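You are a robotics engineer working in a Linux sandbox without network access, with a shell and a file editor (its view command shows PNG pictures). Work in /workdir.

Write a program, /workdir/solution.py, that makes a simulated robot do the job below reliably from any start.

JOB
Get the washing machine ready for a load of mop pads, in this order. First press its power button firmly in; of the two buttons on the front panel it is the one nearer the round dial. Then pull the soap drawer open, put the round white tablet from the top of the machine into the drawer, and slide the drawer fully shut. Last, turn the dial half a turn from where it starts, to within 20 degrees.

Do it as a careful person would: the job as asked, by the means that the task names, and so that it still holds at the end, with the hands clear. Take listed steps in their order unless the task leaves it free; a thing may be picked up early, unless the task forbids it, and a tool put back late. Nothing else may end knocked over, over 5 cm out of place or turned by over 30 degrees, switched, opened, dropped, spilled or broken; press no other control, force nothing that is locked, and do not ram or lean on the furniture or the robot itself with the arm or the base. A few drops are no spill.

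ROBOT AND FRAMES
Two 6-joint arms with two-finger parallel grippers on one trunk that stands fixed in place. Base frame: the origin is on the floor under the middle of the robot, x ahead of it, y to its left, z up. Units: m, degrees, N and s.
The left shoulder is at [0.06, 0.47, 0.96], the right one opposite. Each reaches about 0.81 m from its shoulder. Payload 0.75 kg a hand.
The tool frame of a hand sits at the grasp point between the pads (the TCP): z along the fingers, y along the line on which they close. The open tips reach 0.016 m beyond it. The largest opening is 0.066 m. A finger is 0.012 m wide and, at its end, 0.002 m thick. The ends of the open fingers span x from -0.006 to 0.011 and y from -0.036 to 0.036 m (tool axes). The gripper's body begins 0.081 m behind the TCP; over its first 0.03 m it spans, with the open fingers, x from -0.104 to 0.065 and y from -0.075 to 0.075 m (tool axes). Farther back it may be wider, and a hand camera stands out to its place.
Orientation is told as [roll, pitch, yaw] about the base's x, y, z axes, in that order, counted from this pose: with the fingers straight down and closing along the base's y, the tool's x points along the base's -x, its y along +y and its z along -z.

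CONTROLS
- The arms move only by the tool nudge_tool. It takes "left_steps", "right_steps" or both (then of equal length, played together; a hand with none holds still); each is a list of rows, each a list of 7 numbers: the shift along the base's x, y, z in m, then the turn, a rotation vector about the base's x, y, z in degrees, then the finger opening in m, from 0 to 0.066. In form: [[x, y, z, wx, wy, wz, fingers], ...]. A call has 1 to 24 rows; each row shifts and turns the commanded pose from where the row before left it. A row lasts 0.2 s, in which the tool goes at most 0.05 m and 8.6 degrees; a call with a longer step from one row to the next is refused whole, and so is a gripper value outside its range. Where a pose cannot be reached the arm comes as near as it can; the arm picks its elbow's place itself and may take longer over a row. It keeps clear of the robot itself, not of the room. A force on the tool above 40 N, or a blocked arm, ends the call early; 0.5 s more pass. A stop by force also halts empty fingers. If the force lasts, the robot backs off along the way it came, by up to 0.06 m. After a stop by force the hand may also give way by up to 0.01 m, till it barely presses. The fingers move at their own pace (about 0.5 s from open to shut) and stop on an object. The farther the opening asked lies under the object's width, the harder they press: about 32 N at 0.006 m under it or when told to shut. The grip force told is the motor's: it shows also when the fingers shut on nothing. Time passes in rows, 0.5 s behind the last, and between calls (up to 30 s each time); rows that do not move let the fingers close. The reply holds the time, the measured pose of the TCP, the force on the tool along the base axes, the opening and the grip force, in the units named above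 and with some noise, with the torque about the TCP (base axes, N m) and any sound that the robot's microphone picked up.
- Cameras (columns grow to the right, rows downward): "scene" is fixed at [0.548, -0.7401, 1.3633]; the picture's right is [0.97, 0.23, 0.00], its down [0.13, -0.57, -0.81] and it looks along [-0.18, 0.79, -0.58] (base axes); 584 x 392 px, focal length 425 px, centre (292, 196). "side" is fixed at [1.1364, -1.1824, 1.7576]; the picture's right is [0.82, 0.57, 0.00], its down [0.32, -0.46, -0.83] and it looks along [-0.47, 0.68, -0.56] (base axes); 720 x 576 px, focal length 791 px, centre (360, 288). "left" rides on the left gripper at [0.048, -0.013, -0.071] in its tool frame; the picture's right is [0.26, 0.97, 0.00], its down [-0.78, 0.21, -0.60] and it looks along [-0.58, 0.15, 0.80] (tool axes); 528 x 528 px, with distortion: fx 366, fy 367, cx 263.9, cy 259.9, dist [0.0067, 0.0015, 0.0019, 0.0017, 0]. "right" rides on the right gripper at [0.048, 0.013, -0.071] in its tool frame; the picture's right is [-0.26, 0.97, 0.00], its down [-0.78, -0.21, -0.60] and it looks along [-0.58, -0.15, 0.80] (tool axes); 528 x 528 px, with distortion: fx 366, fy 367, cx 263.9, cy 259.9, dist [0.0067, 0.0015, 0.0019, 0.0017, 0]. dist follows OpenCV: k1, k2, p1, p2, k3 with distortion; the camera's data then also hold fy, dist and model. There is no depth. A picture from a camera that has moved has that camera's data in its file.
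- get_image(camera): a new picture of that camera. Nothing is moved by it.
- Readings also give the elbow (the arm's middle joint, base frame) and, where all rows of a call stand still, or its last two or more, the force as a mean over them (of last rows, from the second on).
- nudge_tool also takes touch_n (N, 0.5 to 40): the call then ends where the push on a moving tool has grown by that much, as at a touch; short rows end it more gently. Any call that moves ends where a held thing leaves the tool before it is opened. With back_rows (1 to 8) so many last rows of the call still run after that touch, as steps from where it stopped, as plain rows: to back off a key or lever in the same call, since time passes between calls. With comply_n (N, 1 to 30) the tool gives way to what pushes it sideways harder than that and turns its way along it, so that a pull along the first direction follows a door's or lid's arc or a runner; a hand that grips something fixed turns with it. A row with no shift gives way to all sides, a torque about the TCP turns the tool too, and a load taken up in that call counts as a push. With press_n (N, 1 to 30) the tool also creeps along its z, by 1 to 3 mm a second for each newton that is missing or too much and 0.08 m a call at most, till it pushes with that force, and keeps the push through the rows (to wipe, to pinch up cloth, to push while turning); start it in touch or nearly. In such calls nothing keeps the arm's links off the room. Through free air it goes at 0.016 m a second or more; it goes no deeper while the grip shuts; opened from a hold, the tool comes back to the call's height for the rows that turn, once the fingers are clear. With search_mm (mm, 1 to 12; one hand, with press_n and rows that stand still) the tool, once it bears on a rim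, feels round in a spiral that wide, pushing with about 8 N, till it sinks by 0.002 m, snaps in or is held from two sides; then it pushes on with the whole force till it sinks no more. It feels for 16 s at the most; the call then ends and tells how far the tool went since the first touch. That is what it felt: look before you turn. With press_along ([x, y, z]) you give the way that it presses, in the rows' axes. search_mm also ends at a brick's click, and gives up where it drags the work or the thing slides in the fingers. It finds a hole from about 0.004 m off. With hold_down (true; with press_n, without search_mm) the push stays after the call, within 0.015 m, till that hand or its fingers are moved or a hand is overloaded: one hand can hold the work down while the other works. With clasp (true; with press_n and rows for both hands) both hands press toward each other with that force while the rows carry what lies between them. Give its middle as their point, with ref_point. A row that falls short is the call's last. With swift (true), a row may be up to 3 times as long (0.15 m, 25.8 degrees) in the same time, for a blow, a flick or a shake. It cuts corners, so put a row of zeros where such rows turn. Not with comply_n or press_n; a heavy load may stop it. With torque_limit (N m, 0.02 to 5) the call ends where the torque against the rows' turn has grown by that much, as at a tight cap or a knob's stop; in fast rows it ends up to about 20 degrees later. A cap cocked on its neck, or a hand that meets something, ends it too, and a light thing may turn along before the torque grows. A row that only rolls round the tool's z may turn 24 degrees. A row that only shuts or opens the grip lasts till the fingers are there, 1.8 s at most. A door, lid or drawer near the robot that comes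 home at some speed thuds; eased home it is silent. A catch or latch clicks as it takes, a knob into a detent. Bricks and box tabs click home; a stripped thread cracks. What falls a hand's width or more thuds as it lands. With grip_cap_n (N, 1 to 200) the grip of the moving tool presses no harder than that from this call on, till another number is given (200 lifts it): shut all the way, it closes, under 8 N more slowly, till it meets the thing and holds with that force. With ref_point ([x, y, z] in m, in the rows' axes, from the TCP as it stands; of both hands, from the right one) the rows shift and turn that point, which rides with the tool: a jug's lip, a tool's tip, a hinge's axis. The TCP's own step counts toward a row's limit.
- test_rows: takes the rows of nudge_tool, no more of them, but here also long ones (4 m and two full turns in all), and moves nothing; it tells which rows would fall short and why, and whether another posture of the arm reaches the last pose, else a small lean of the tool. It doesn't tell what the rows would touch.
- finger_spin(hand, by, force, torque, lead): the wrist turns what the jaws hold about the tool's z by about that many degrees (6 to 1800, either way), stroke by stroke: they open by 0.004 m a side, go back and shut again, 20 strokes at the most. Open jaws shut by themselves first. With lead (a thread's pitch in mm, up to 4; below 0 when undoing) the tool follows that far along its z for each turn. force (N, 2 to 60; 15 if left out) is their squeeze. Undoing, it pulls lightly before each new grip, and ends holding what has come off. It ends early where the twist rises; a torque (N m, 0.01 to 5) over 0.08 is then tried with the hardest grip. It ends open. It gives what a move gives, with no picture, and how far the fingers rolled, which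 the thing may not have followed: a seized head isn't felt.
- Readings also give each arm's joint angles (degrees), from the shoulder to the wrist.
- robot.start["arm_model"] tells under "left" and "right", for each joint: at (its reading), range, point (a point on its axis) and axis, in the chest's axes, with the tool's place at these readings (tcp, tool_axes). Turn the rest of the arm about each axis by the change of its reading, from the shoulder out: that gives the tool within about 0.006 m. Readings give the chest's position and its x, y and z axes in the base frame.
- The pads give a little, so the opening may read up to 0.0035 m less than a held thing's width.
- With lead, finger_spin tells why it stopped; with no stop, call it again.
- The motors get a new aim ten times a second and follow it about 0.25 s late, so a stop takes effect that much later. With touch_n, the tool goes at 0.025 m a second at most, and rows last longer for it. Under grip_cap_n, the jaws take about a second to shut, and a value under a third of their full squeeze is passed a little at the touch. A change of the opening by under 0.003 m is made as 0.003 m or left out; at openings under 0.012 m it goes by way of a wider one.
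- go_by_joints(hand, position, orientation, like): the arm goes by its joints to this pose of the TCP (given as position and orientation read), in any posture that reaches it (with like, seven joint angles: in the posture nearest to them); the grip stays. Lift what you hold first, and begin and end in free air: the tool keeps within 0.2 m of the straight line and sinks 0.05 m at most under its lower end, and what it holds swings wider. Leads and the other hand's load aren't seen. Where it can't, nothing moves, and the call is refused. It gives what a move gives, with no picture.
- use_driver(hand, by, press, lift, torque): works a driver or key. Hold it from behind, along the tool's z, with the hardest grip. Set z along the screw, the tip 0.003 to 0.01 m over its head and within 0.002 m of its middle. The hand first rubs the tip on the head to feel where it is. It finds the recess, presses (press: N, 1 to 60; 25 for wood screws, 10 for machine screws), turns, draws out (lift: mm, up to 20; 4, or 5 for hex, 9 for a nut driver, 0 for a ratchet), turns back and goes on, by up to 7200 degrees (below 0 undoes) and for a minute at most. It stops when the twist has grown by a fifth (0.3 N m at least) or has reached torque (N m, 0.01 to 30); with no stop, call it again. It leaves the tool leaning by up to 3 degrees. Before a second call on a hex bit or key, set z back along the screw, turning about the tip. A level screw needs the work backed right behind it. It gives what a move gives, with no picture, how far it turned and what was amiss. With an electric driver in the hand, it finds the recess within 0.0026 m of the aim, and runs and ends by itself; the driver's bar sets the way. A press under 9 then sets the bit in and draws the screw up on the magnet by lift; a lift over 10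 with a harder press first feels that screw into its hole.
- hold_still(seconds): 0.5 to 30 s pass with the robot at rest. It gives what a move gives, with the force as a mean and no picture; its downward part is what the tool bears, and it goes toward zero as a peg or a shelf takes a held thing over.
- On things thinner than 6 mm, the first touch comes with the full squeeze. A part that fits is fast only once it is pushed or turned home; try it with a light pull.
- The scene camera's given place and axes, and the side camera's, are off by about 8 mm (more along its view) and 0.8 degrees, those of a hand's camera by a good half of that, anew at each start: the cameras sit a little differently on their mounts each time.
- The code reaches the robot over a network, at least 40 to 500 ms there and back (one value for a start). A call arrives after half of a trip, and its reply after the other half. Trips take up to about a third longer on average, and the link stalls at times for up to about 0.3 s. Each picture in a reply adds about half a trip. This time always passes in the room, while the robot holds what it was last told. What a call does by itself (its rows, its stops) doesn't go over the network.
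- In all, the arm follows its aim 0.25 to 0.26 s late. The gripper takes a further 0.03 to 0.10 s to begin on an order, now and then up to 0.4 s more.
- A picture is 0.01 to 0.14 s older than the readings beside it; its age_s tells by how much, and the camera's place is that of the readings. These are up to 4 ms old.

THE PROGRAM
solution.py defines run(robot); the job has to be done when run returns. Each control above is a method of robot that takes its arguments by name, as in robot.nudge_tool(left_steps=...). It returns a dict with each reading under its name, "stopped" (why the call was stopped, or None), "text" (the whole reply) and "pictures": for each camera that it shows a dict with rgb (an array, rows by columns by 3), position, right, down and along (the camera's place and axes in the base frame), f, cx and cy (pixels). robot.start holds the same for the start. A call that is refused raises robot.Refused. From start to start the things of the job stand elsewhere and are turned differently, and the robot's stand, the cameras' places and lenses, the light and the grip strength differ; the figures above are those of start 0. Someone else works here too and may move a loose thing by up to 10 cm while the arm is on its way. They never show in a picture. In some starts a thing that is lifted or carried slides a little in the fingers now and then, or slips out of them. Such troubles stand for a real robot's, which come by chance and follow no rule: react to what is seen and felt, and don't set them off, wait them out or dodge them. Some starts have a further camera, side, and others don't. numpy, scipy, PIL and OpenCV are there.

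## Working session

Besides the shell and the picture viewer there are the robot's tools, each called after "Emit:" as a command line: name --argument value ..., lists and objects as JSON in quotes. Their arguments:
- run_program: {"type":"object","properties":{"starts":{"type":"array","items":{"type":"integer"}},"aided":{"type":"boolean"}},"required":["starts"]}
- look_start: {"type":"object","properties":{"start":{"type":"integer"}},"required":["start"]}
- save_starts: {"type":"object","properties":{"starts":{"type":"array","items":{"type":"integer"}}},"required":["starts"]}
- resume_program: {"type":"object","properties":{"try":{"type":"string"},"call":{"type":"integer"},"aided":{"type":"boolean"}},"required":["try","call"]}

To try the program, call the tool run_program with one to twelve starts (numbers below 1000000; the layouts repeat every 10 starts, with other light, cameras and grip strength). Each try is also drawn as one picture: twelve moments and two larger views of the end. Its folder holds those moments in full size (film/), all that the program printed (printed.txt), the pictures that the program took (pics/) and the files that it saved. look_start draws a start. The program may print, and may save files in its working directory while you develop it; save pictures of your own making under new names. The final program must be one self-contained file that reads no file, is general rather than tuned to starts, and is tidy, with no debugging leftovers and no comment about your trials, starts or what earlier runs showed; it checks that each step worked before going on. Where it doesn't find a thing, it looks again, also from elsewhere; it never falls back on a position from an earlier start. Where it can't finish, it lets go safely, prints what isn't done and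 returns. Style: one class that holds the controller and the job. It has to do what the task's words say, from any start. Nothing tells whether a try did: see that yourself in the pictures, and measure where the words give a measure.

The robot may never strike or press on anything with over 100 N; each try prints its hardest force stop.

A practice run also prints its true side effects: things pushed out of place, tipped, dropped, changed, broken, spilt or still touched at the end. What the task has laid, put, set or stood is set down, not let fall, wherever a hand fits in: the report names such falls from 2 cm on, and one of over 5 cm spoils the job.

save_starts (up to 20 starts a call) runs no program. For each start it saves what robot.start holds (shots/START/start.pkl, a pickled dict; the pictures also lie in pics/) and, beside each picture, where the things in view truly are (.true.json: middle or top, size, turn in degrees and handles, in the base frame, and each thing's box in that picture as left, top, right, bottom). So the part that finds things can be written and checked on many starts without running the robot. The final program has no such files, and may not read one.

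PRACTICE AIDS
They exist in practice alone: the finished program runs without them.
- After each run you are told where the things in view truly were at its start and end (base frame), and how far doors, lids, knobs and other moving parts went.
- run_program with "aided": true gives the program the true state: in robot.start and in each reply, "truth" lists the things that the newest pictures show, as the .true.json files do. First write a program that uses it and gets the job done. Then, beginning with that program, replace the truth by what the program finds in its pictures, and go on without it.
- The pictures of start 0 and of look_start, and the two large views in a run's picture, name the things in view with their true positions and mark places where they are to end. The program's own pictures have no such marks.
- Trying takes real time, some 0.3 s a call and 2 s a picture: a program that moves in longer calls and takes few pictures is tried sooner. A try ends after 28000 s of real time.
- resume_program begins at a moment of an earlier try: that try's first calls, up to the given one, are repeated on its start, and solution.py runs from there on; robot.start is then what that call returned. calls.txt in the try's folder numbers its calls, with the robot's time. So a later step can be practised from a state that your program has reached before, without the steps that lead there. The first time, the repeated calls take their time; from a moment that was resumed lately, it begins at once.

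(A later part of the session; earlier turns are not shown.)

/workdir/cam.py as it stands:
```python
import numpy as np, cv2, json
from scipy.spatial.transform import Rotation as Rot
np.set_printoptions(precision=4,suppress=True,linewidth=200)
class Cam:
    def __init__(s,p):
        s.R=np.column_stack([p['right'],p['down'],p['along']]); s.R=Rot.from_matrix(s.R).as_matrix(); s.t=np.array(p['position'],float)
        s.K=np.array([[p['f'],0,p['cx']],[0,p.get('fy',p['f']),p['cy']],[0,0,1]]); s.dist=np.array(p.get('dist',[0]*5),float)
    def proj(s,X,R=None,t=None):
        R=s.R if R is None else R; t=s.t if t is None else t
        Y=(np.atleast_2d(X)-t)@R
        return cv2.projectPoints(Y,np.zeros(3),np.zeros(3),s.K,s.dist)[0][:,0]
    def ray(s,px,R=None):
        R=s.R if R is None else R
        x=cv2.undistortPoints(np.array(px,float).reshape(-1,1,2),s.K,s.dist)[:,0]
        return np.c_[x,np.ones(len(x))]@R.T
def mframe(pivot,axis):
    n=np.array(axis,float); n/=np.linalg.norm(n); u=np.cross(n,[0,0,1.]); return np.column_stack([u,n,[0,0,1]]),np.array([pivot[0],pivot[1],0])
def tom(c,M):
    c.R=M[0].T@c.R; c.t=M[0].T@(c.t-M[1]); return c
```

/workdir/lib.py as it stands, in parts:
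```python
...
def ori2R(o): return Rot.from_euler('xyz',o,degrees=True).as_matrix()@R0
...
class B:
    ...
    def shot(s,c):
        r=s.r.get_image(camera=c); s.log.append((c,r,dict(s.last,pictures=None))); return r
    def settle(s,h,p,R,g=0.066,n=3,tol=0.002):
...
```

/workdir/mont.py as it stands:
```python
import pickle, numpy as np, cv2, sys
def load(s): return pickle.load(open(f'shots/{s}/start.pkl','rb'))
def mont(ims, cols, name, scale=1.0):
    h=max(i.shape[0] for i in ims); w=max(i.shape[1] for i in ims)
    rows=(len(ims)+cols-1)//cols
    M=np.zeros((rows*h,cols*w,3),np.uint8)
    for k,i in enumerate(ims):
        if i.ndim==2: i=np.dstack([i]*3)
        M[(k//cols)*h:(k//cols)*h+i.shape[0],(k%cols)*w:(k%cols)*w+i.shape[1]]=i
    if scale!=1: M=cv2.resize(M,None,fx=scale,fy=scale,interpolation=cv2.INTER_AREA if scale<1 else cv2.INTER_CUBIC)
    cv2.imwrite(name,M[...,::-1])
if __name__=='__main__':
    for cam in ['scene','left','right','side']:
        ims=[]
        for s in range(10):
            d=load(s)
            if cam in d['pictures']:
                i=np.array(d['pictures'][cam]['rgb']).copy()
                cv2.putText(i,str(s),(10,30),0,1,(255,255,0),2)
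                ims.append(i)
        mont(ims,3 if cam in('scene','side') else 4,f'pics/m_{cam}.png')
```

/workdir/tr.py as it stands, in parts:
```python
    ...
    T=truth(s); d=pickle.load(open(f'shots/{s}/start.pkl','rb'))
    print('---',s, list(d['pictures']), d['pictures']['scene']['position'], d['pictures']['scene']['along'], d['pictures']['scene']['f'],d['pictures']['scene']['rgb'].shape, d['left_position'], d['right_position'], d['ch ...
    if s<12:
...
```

Emit:
run_program --starts '[0]' --aided true

```text
start 0: the program ran to its end; ended at 56 s after 63 calls; force stops 6, the hardest at 67 N; side effects: none; picture: runs/006_start0/film.png
truly, at the start (base frame, m): washing machine power button middle [0.681, -0.238, 0.76], slid to -0.0 (shut 0.0, open 0.002); washing machine soap drawer middle [0.503, 0.058, 0.77], slid to 0.0 (shut 0.0, open 0.2); laundry tablet middle [0.506, 0.107, 0.86], turned 102.0 degrees; washing machine program dial middle [0.566, -0.134, 0.776], turned to -0.0 degrees (shut 0.0, open 315.0); tablet tray middle [0.668, 0.039, 0.862], turned -135.0 degrees
truly, at the end (base frame, m): washing machine power button middle [0.681, -0.238, 0.76], slid to -0.0 (shut 0.0, open 0.002); washing machine soap drawer middle [0.503, 0.058, 0.77], slid to 0.0 (shut 0.0, open 0.2); laundry tablet middle [0.506, 0.107, 0.86], turned 102.0 degrees; washing machine program dial middle [0.566, -0.134, 0.776], turned to 121.4 degrees (shut 0.0, open 315.0); washing machine start button middle [0.756, -0.312, 0.76], slid to -0.0 (shut 0.0, open 0.002); tablet tray middle [0.668, 0.039, 0.862], turned -135.0 degrees; washing machine door middle [0.577, -0.133, 0.442], turned to 0.0 degrees (shut 0.0, open 130.0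)
truly, parts that move: washing machine power button slides from 0 (shut) to 2 (open) mm: -0 at the start, -0 to 2 on the way, -0 at the end; washing machine soap drawer slides from 0 (shut) to 200 (open) mm: 0 at the start, 0 to 0 on the way, 0 at the end; washing machine program dial turns from 0 (shut) to 315 (open) degrees: -0 at the start, -0 to 121.4 on the way, 121.4 at the end; washing machine start button slides from 0 (shut) to 2 (open) mm: -0 at the start, -0 to -0 on the way, -0 at the end; washing machine door turns from 0 (shut) to 130 (open) degrees: 0 at the start, 0 to 0 on the way, 0 at the end
19.1, -69.4, -83.1] [-10.5, -7.9, 8.6] g 0.0512 31.8 []
    ['stops so far: 6, the hardest at 67 N'] [0.14, -0.1, 0.0]
move right [ 0.555 -0.137  0.764] err [ 0.0051 -0.0046  0.0154] [ 0.1 -1.2  1.6] None [27.4, 60.7, 0.0, 97.1, -19.1, -69.4, -68.2] [-16.5, -10.6, 12.6] g 0.0512 32.8 []
    ['stops so far: 6, the hardest at 67 N'] [0.69, -0.78, -0.02]
[16.4]
move right [ 0.555 -0.137  0.764] err [ 0.0052 -0.0044  0.0151] [ 0.3 -1.5  1.3] None [27.5, 60.7, 0.0, 97.0, -18.8, -69.4, -53.3] [-19.1, -13.1, 13.8] g 0.0512 31.3 []
    ['stops so far: 6, the hardest at 67 N'] [0.26, -0.39, -0.16]
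[31.4]
move right [ 0.555 -0.137  0.764] err [ 0.0049 -0.0041  0.0147] [ 0.4 -1.8  0.7] None [27.7, 60.8, 0.0, 97.0, -18.2, -69.4, -38.7] [-15.2, -14.0, 9.5] g 0.0514 31.9 [('heard', 'click')]
    ['heard: click', 'stops so far: 6, the hardest at 67 N'] [0.18, -0.35, 0.42]
[46.3]
move right [ 0.555 -0.137  0.764] err [ 0.0048 -0.004   0.0146] [ 0.7 -1.8  0.4] None [27.7, 60.8, 0.0, 97.1, -18.2, -69.4, -23.6] [-17.1, -12.0, 11.2] g 0.0512 31.9 []
    ['stops so far: 6, the hardest at 67 N'] [0.01, 0.02, -0.02]
[61.6]
move right [ 0.555 -0.137  0.764] err [ 0.0047 -0.0038  0.0145] [ 0.6 -2.   0. ] None [27.8, 60.8, 0.0, 97.1, -18.0, -69.4, -8.8] [-12.4, -13.1, 7.0] g 0.0514 31.7 []
    ['stops so far: 6, the hardest at 67 N'] [0.32, -0.44, 0.53]
[76.5]
move right [ 0.555 -0.137  0.764] err [ 0.0046 -0.0036  0.0144] [ 0.4 -2.2 -0.5] None [27.9, 60.7, 0.0, 97.1, -17.9, -69.3, 5.9] [-13.0, -11.8, 7.0] g 0.0514 32.2 [('heard', 'click')]
    ['heard: click', 'stops so far: 6, the hardest at 67 N'] [0.37, -0.52, 0.63]
[91.2]
move right [ 0.555 -0.137  0.764] err [ 0.0047 -0.0036  0.0146] [ 0.6 -1.9 -0.8] None [27.9, 60.7, 0.0, 97.1, -17.8, -69.3, 21.2] [-12.8, -12.7, 5.0] g 0.0514 32.0 []
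    ['stops so far: 6, the hardest at 67 N'] [0.46, -0.65, 0.68]
[106.6]
move right [ 0.555 -0.137  0.764] err [ 0.0046 -0.0034  0.0146] [ 0.2 -1.9 -1. ] None [27.9, 60.6, 0.0, 97.2, -18.0, -69.0, 35.9] [-18.7, -16.7, 8.4] g 0.0514 31.7 []
    ['stops so far: 6, the hardest at 67 N'] [0.55, -0.73, 0.63]
[121.3]
move right [ 0.555 -0.137  0.764] err [ 0.0042 -0.0036  0.0149] [ 0.3 -1.9 -1. ] None [27.9, 60.6, 0.0, 97.3, -18.0, -69.2, 36.1] [0.9, 1.0, 0.0] g 0.0659 0.0 []
    ['stops so far: 6, the hardest at 67 N'] [-0.15, 0.14, 0.0]
move right [ 0.519 -0.173  0.764] err [ 0.001  -0.0032 -0.0066] [-0.9  1.2 -1.4] None [26.0, 59.7, 0.0, 108.0, -18.8, -75.7, 34.6] [7.0, 5.4, -14.5] g 0.0659 0.1 []
```

```bash
cd /workdir; head -60 runs/006_start0/printed.txt | cut -c1-330; python3 - <<'E'
import glob,cv2
from mont import mont
fs=sorted(glob.glob('runs/006_start0/pics/*.png'))[4:]
print([f.split('/')[-1] for f in fs])
fs=[f for f in fs if 'right' not in f][:4]+[f for f in fs if 'right' in f][1:9:2]+[f for f in fs if 'right' in f][9:13]
ims=[]
for f in fs:
    i=cv2.imread(f)[...,::-1].copy(); cv2.putText(i,f.split('/')[-1][:-4],(5,20),0,0.6,(255,255,0),1); ims.append(i[:528,-584:])
mont(ims,4,'pics/m.png',0.75)
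E
```

```text
[array([  9.4459,   5.3575,   0.    , 100.3575, -93.4596,  23.6258, 151.109 ]), array([  9.4459,   5.3575,   0.    , 100.3575,  86.5404, -23.6258, -28.891 ])]
joints right [ 0.619 -0.458  1.127] err [ 0.0011  0.0028 -0.0028] [0.4 0.2 0.3] None [9.6, 5.7, 0.0, 100.3, 86.7, -23.4, -28.7] [-0.5, 0.0, 2.5] g 0.0659 0.1 []
   wanted [  9.4   5.4   0.  100.4  86.5 -23.6 -28.9]
move right [ 0.619 -0.458  1.127] err [ 0.0005  0.0014 -0.0046] [0.1 0.5 0.2] None [9.5, 5.7, 0.0, 100.5, 87.0, -23.4, -29.2] [-0.8, 1.0, 2.6] g 0.0399 0.1 []
[array([  9.4459,   5.3575,   0.    , 100.3575, -93.4596,  23.6258,  61.109 ]), array([   9.4459,    5.3575,    0.    ,  100.3575,   86.5404,  -23.6258, -118.891 ])]
joints right [ 0.619 -0.458  1.127] err [ 0.0009  0.0012 -0.0051] [0.  0.5 0.4] None [9.4, 5.7, 0.0, 100.6, -93.8, 23.3, 61.4] [1.7, -0.7, 4.2] g 0.0399 0.0 []
   wanted [  9.4   5.4   0.  100.4 -93.5  23.6  61.1]
move right [ 0.619 -0.458  1.127] err [ 0.0011  0.0011 -0.0052] [-0.   0.4  0.3] None [9.4, 5.7, 0.0, 100.6, -93.9, 23.3, 61.5] [0.6, 0.1, 4.7] g 0.0399 0.1 []
joints right [ 0.502 -0.339  0.88 ] err [-0.0003  0.001  -0.0017] [-0.7  0.3 -0. ] None [1.9, 18.0, 0.0, 127.2, -68.9, -38.9, 37.8] [3.1, 2.0, 6.0] g 0.0399 0.1 []
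   wanted [  1.5  18.1   0.  127.3 -68.6 -39.8  37.7]
move right [ 0.64  -0.279  0.768] err [-0.0063 -0.0038 -0.0083] [-0.9  1.2 -0.2] None [6.8, 57.2, 0.0, 91.3, -50.0, -50.4, 24.9] [-10.6, -1.7, 8.7] g 0.0 25.1 []
move right [ 0.646 -0.275  0.776] err [-0.0045 -0.0043 -0.0094] [-0.5  1.3 -0.4] None [6.9, 57.8, 0.0, 89.3, -50.1, -51.1, 25.9] [-12.1, -1.6, 9.2] g 0.0 25.5 []
   left [ 0.0018 -0.0006 -0.0011]
move right [ 0.645 -0.275  0.777] err [-0.0028 -0.0037 -0.0099] [-0.1  1.  -0.3] None [7.0, 57.8, 0.0, 89.2, -50.1, -51.3, 25.6] [-1.6, -1.5, 3.9] g 0.0 24.8 []
   left [ 0.0016  0.0006 -0.0005]
move right [ 0.662 -0.257  0.777] err [-0.0053 -0.0022 -0.009 ] [-0.   0.8  0. ] None [9.0, 59.8, 0.0, 83.9, -50.0, -48.6, 27.9] [-14.0, -2.7, 8.4] g 0.0 24.5 []
move right [ 0.663 -0.259  0.777] err [-0.0048 -0.001  -0.0113] [-0.2  0.8 -0.1] None [9.1, 59.9, 0.0, 83.6, -50.1, -47.5, 28.1] [-3.8, -0.6, 3.9] g 0.0 24.6 []
   left [ 0.0005  0.0012 -0.0023]
move right [ 0.663 -0.26   0.779] err [-0.0047  0.0004 -0.014 ] [-0.4  0.9  0. ] None [9.1, 59.9, 0.0, 83.7, -50.4, -47.5, 28.2] [5.5, 1.0, -2.4] g 0.0 25.0 []
   left [ 0.      0.0015 -0.0027]
move right [ 0.663 -0.262  0.782] err [-0.0061  0.0013 -0.0181] [-0.6  1.3  0.2] None [9.0, 59.9, 0.0, 83.9, -50.7, -47.5, 28.5] [8.9, 1.7, -5.6] g 0.0 25.5 []
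   left [-0.0014  0.0009 -0.0041]
move right [ 0.666 -0.258  0.782] err [-0.0071 -0.0029 -0.0172] [-0.7  1.7  0. ] None [9.0, 59.8, 0.0, 83.4, -50.9, -46.8, 29.2] [-11.0, -2.3, 3.1] g 0.0 25.4 []
    [] [0.31, -0.18, 0.1]
[-0.0]
move right [ 0.67  -0.255  0.782] err [-0.0046 -0.0023 -0.0108] [-0.3  1.1 -0.1] None [9.3, 59.8, 0.0, 82.0, -51.0, -46.3, 30.0] [-14.0, -2.4, 7.4] g 0.0 24.8 []
    [] [0.1, -0.09, 0.1]
[-0.0]
move right [ 0.673 -0.251  0.782] err [-0.0031 -0.0025 -0.0081] [-0.2  1.  -0.2] None [9.6, 60.2, 0.0, 80.5, -51.3, -45.7, 30.9] [-16.4, -4.0, 8.0] g 0.0 25.2 []
    [] [0.24, -0.19, 0.09]
[0.0]
move right [ 0.677 -0.248  0.782] err [-0.0045 -0.0044 -0.0085] [-0.2  1.   0.1] None [9.7, 60.6, 0.0, 79.5, -51.9, -45.3, 31.7] [-33.0, -11.8, 16.1] g 0.0 25.0 [('heard', 'click')]
    ['heard: click'] [0.3, -0.16, 0.1]
[0.002]
move right [ 0.68  -0.244  0.782] err [-0.0064 -0.0108 -0.0088] [-0.2  1.  -0.2] stopped in row 2 (right hand): the force on the tool passed its limit at 40 N (the readings are from after the stop); the commanded pose is now the measured one [9.4, 60.7, 0.0, 79.4, -52.1, -45.2, 31.8] [3.3, -0.5, -2.5] g 0.0 0.0 []
    ['stops so far: 1, the hardest at 40 N', 'stopped in row 2 (right hand): the force on the tool passed its limit at 40 N (the readings are from after the stop); the commanded pose is now the measured one'] [0.13, -0.05, -0.06]
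[0.0011]
move right [ 0.677 -0.251  0.773] err [-0.0014 -0.0031  0.0013] [-0.1  0.2 -0. ] None [9.5, 60.7, 0.0, 78.8, -52.5, -44.6, 32.5] [-23.7, -9.3, 9.0] g 0.0002 0.2 []
    ['stops so far: 1, the hardest at 40 N'] [0.33, -0.18, 0.14]
[0.0]
move right [ 0.635 -0.294  0.773] err [0.0477 0.0322 0.0008] [-0.4 -0.1 -2. ] stopped in row 2 (right hand): the force on the tool passed its limit at 67 N (the readings are from after the stop); the commanded pose is now the measured one [9.2, 60.9, 0.0, 78.2, -50.6, -43.5, 31.3] [-2.2, 1.5, 3.2] g 0.0206 0.0 []
    ['stops so far: 2, the hardest at 67 N', 'stopped in row 2 (right hand): the force on the tool passed its limit at 67 N (the readings are from after the stop); the commanded pose is now the measured one'] [-0.04, 0.08, -0.14]
move right [ 0.661 -0.283  0.774] err [0.0305 0.0075 0.0017] [-0.1 -0.4 -2.8] stopped in row 1 (right hand): the force on the tool passed its limit at 67 N (the readings are from after the stop); the commanded pose is now the measured one [8.4, 61.1, 0.0, 77.7, -48.3, -42.4, 30.0] [4.9, 5.5, -3.8] g 0.0561 0.0 []
move right [ 0.524 -0.176  0.776] err [ 0.1599 -0.0877  0.0001] [ 54.7  64.7 -14. ] stopped in row 3 (right hand): the force on the tool passed its limit at 62 N (the readings are from after the stop); the commanded pose is now the measured one [9.7, 60.8, 0.0, 79.8, -44.1, -44.5, 21.3] [1.7, 2.0, -0.4] g 0.029 1.2 [('heard', 'c
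move right [ 0.524 -0.176  0.776] err [ 0.1672 -0.0992  0.002 ] [ 55.6  63.2 -15.4] stopped in row 2 (right hand): the force on the tool passed its limit at 50 N (the readings are from after the stop); the commanded pose is now the measured one [9.0, 60.9, 0.0, 79.4, -42.5, -43.9, 20.0] [9.4, 3.8, -0.8] g 0.0571 0.0 []
   left [ 0.1672 -0.0992  0.002 ]
move right [ 0.524 -0.176  0.776] err [ 0.165  -0.0999  0.0033] [ 54.9  60.4 -15.2] stopped in row 2 (right hand): the force on the tool passed its limit at 45 N (the readings are from after the stop); the commanded pose is now the measured one [9.3, 60.7, 0.0, 80.7, -39.2, -45.4, 14.9] [-13.7, -1.9, 4.5] g 0.0659 0.2 [('heard',
   left [ 0.165  -0.0999  0.0033]
move right [ 0.524 -0.176  0.776] err [ 0.002  -0.0055 -0.0055] [-0.9  1.5  1.2] None [23.7, 58.2, 0.0, 108.1, -23.3, -75.6, -84.1] [8.8, 3.1, -14.3] g 0.0659 0.0 []
   left [ 0.002  -0.0055 -0.0055]
move right [ 0.552 -0.148  0.776] err [ 0.0029 -0.0053  0.0119] [-0.3 -0.4  1.3] None [25.8, 58.3, 0.0, 100.3, -21.9, -70.1, -82.8] [-9.7, -5.8, 9.5] g 0.0659 0.2 []
move right [ 0.555 -0.137  0.764] err [ 0.0034 -0.0051  0.0112] [-0.6 -0.3  1.7] None [27.4, 60.8, 0.0, 97.3, -19.2, -68.9, -83.1] [-9.4, -5.8, 10.3] g 0.0659 0.0 []
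   left [ 0.0005  0.0002 -0.0007]
move right [ 0.555 -0.137  0.764] err [ 0.0052 -0.0046  0.0155] [-0.1 -0.9  1.6] None [27.4, 60.6, 0.0, 97.1, -19.1, -69.4, -83.1] [-10.5, -7.9, 8.6] g 0.0512 31.8 []
    ['stops so far: 6, the hardest at 67 N'] [0.14, -0.1, 0.0]
move right [ 0.555 -0.137  0.764] err [ 0.0051 -0.0046  0.0154] [ 0.1 -1.2  1.6] None [27.4, 60.7, 0.0, 97.1, -19.1, -69.4, -68.2] [-16.5, -10.6, 12.6] g 0.0512 32.8 []
    ['stops so far: 6, the hardest at 67 N'] [0.69, -0.78, -0.02]
[16.4]
move right [ 0.555 -0.137  0.764] err [ 0.0052 -0.0044  0.0151] [ 0.3 -1.5  1.3] None [27.5, 60.7, 0.0, 97.0, -18.8, -69.4, -53.3] [-19.1, -13.1, 13.8] g 0.0512 31.3 []
    ['stops so far: 6, the hardest at 67 N'] [0.26, -0.39, -0.16]
['003_scene.png', '004_side.png', '008_scene.png', '009_side.png', '015_right.png', '020_right.png', '023_right.png', '025_right.png', '027_right.png', '029_right.png', '032_right.png', '034_right.png', '036_right.png', '038_right.png', '044_right.png', '048_right.png', '050_right.png', '053_right.png', '055_right.png', '057_right.png', '059_right.png', '062_right.png', '064_right.png', '066_right.png', '068_right.png', '072_right.png']
```

View /workdir/pics/m.png

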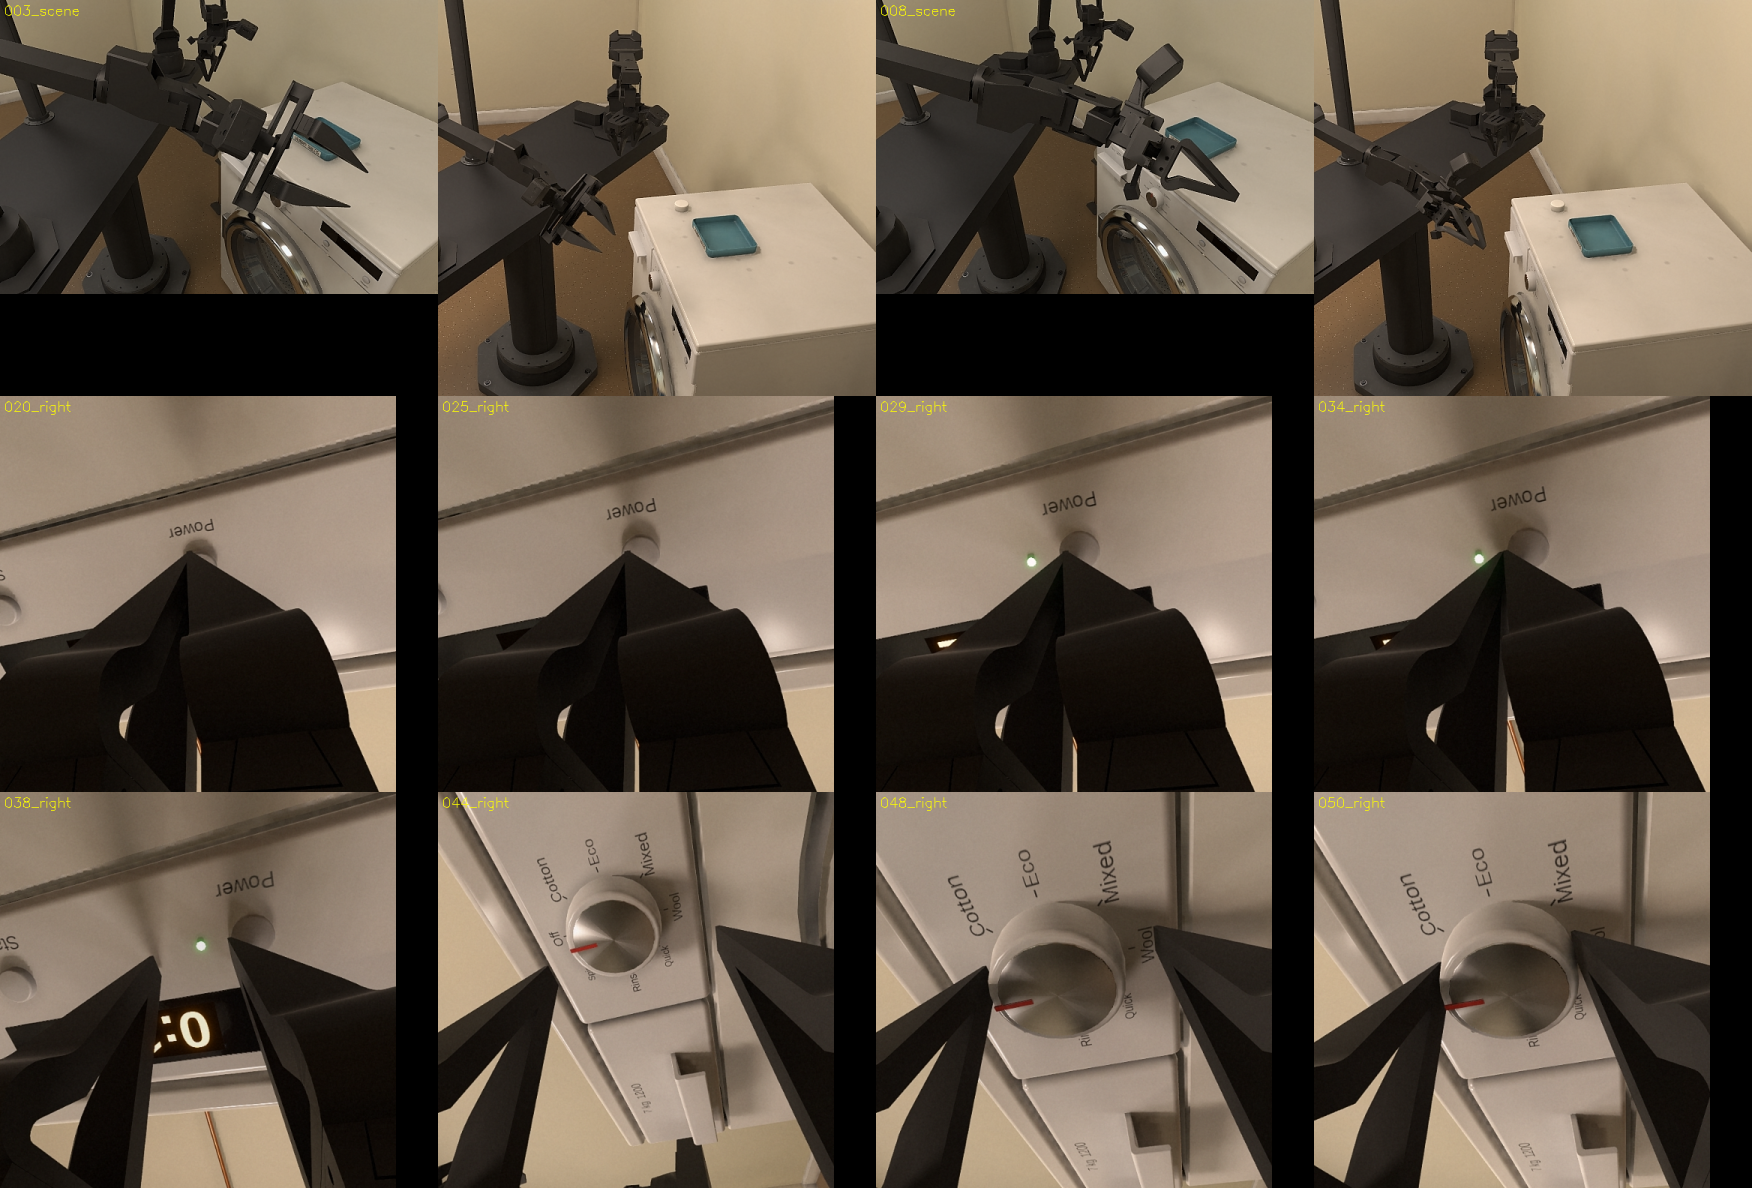

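```bash
cd /workdir; python3 - <<'E'
import pickle,cv2,numpy as np
from cam import *
from lib import ori2R
from mont import mont
L=pickle.load(open('runs/006_start0/log.pkl','rb'))
ims=[]
for k,ax in ((0,1),(2,0)):
    c,r,last=L[k]; p=r['pictures'][c]; C=Cam(p); R=ori2R(last['right_orientation']); t=np.array(last['right_position'])
    s=4000 # px per m
    zs=np.arange(-0.30,0.04,1/s); ys=np.arange(-0.12,0.10,1/s)
    Zg,Yg=np.meshgrid(zs,ys); X=np.zeros(Zg.shape+(3,)); X[...,2]=Zg; X[...,ax]=Yg
    uv=C.proj(X.reshape(-1,3)@R.T+t).reshape(Zg.shape+(2,)).astype(np.float32)
    im=cv2.remap(np.array(p['rgb']),uv[...,0],uv[...,1],cv2.INTER_CUBIC)
    im=(255*(im/255.)**0.6).astype(np.uint8)
    for z in np.arange(-0.30,0.04,0.02):
        x=int((z+0.30)*s); cv2.putText(im,'%d'%round(z*1000),(x-10,12),0,0.4,(255,255,0),1)
        for y in np.arange(-0.12,0.10,0.02):
            cv2.circle(im,(x,int((y+0.12)*s)),2,(255,0,0),-1); cv2.putText(im,'%d'%round(y*1000),(0,int((y+0.12)*s)),0,0.4,(255,255,0),1)
    ims.append(im)
mont(ims,1,'pics/m.png')
E
```

```text
(no output)
```

View /workdir/pics/m.png

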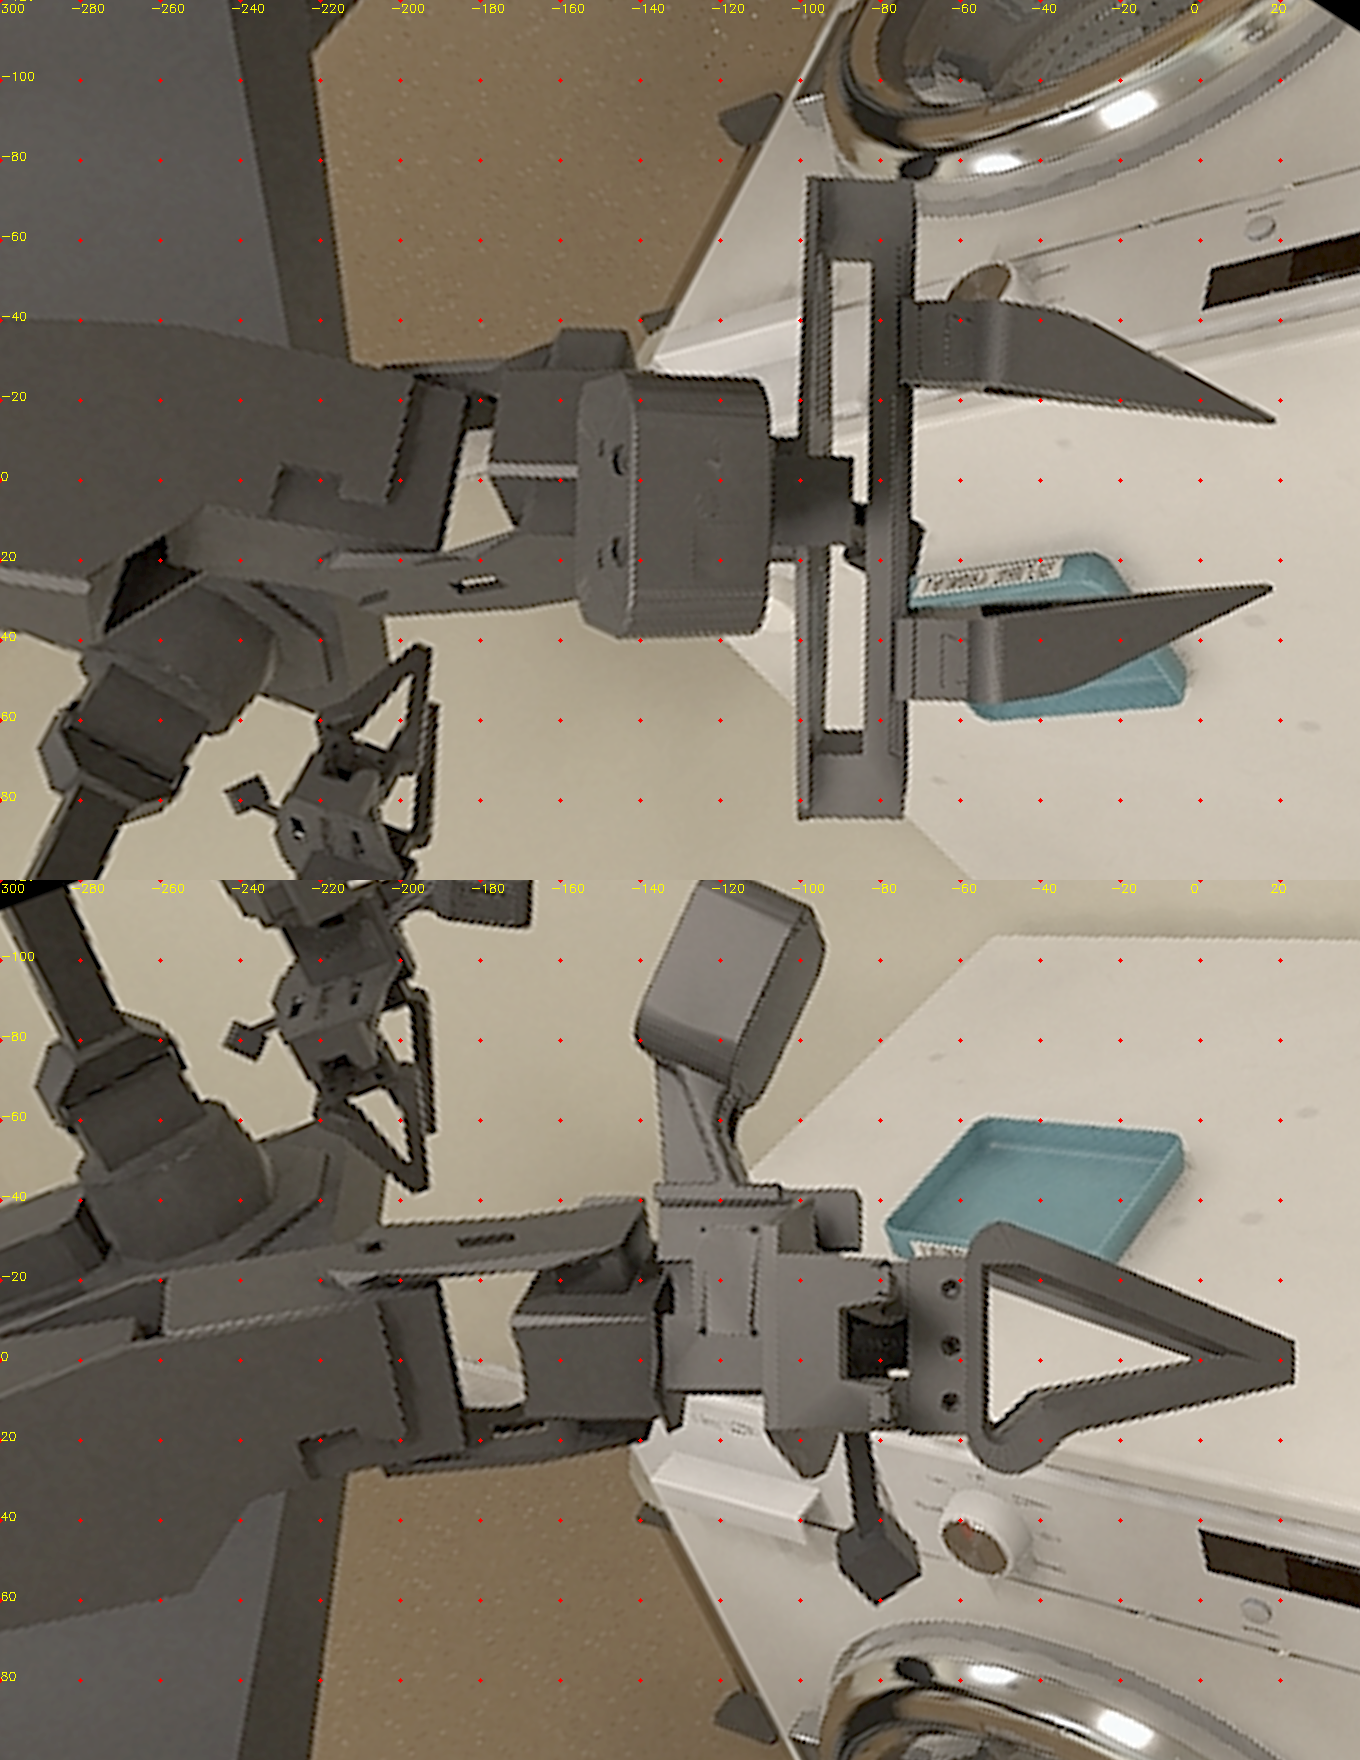

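```bash
cd /workdir; cat > tips0.py <<'E'
from mont import *
from cam import *
from lib import ori2R
import sys
out={}
ims=[]
for h in ('left','right'):
  rows=[];Rs=[];ts=[]
  for s in range(20):
    d=load(s); p=d['pictures'][h]; C=Cam(p); Rt=ori2R(d[h+'_orientation']); Rs.append(Rt.T@C.R); ts.append(Rt.T@(C.t-d[h+'_position']))
    im=np.array(p['rgb']); g=cv2.GaussianBlur(im[...,0].astype(np.float32),(0,0),1)
    if s<6:
        ims.append(cv2.resize(im[120:320,90:440],None,fx=1.6,fy=1.6,interpolation=cv2.INTER_CUBIC))
  R=Rot.from_matrix(Rs).mean().as_matrix(); print(h,R.T,np.mean(ts,0))
  print(C.proj([[x,y,0.016] for y in(-.033,.033) for x in (-0.002,0.008)],R,np.mean(ts,0)))
  st=np.array([cv2.GaussianBlur(np.array(load(s)['pictures'][h]['rgb'])[...,0],(0,0),1) for s in range(20)])
mont(ims,3,'pics/m.png')
E
python3 tips0.py
```

```text
left [[ 0.2558  0.9667 -0.0002]
 [-0.776   0.2052 -0.5964]
 [-0.5766  0.1527  0.8027]] [ 0.0481 -0.0127 -0.0714]
[[140.2282 193.4382]
 [142.7208 157.6582]
 [372.3038 246.542 ]
 [387.9268 217.3425]]
right [[-0.2565  0.9666  0.0003]
 [-0.7756 -0.2056 -0.5968]
 [-0.5768 -0.1533  0.8024]] [ 0.0481  0.0128 -0.0705]
[[155.0136 248.3229]
 [139.33   219.118 ]
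 [388.7385 194.7263]
 [386.2852 158.6983]]
```

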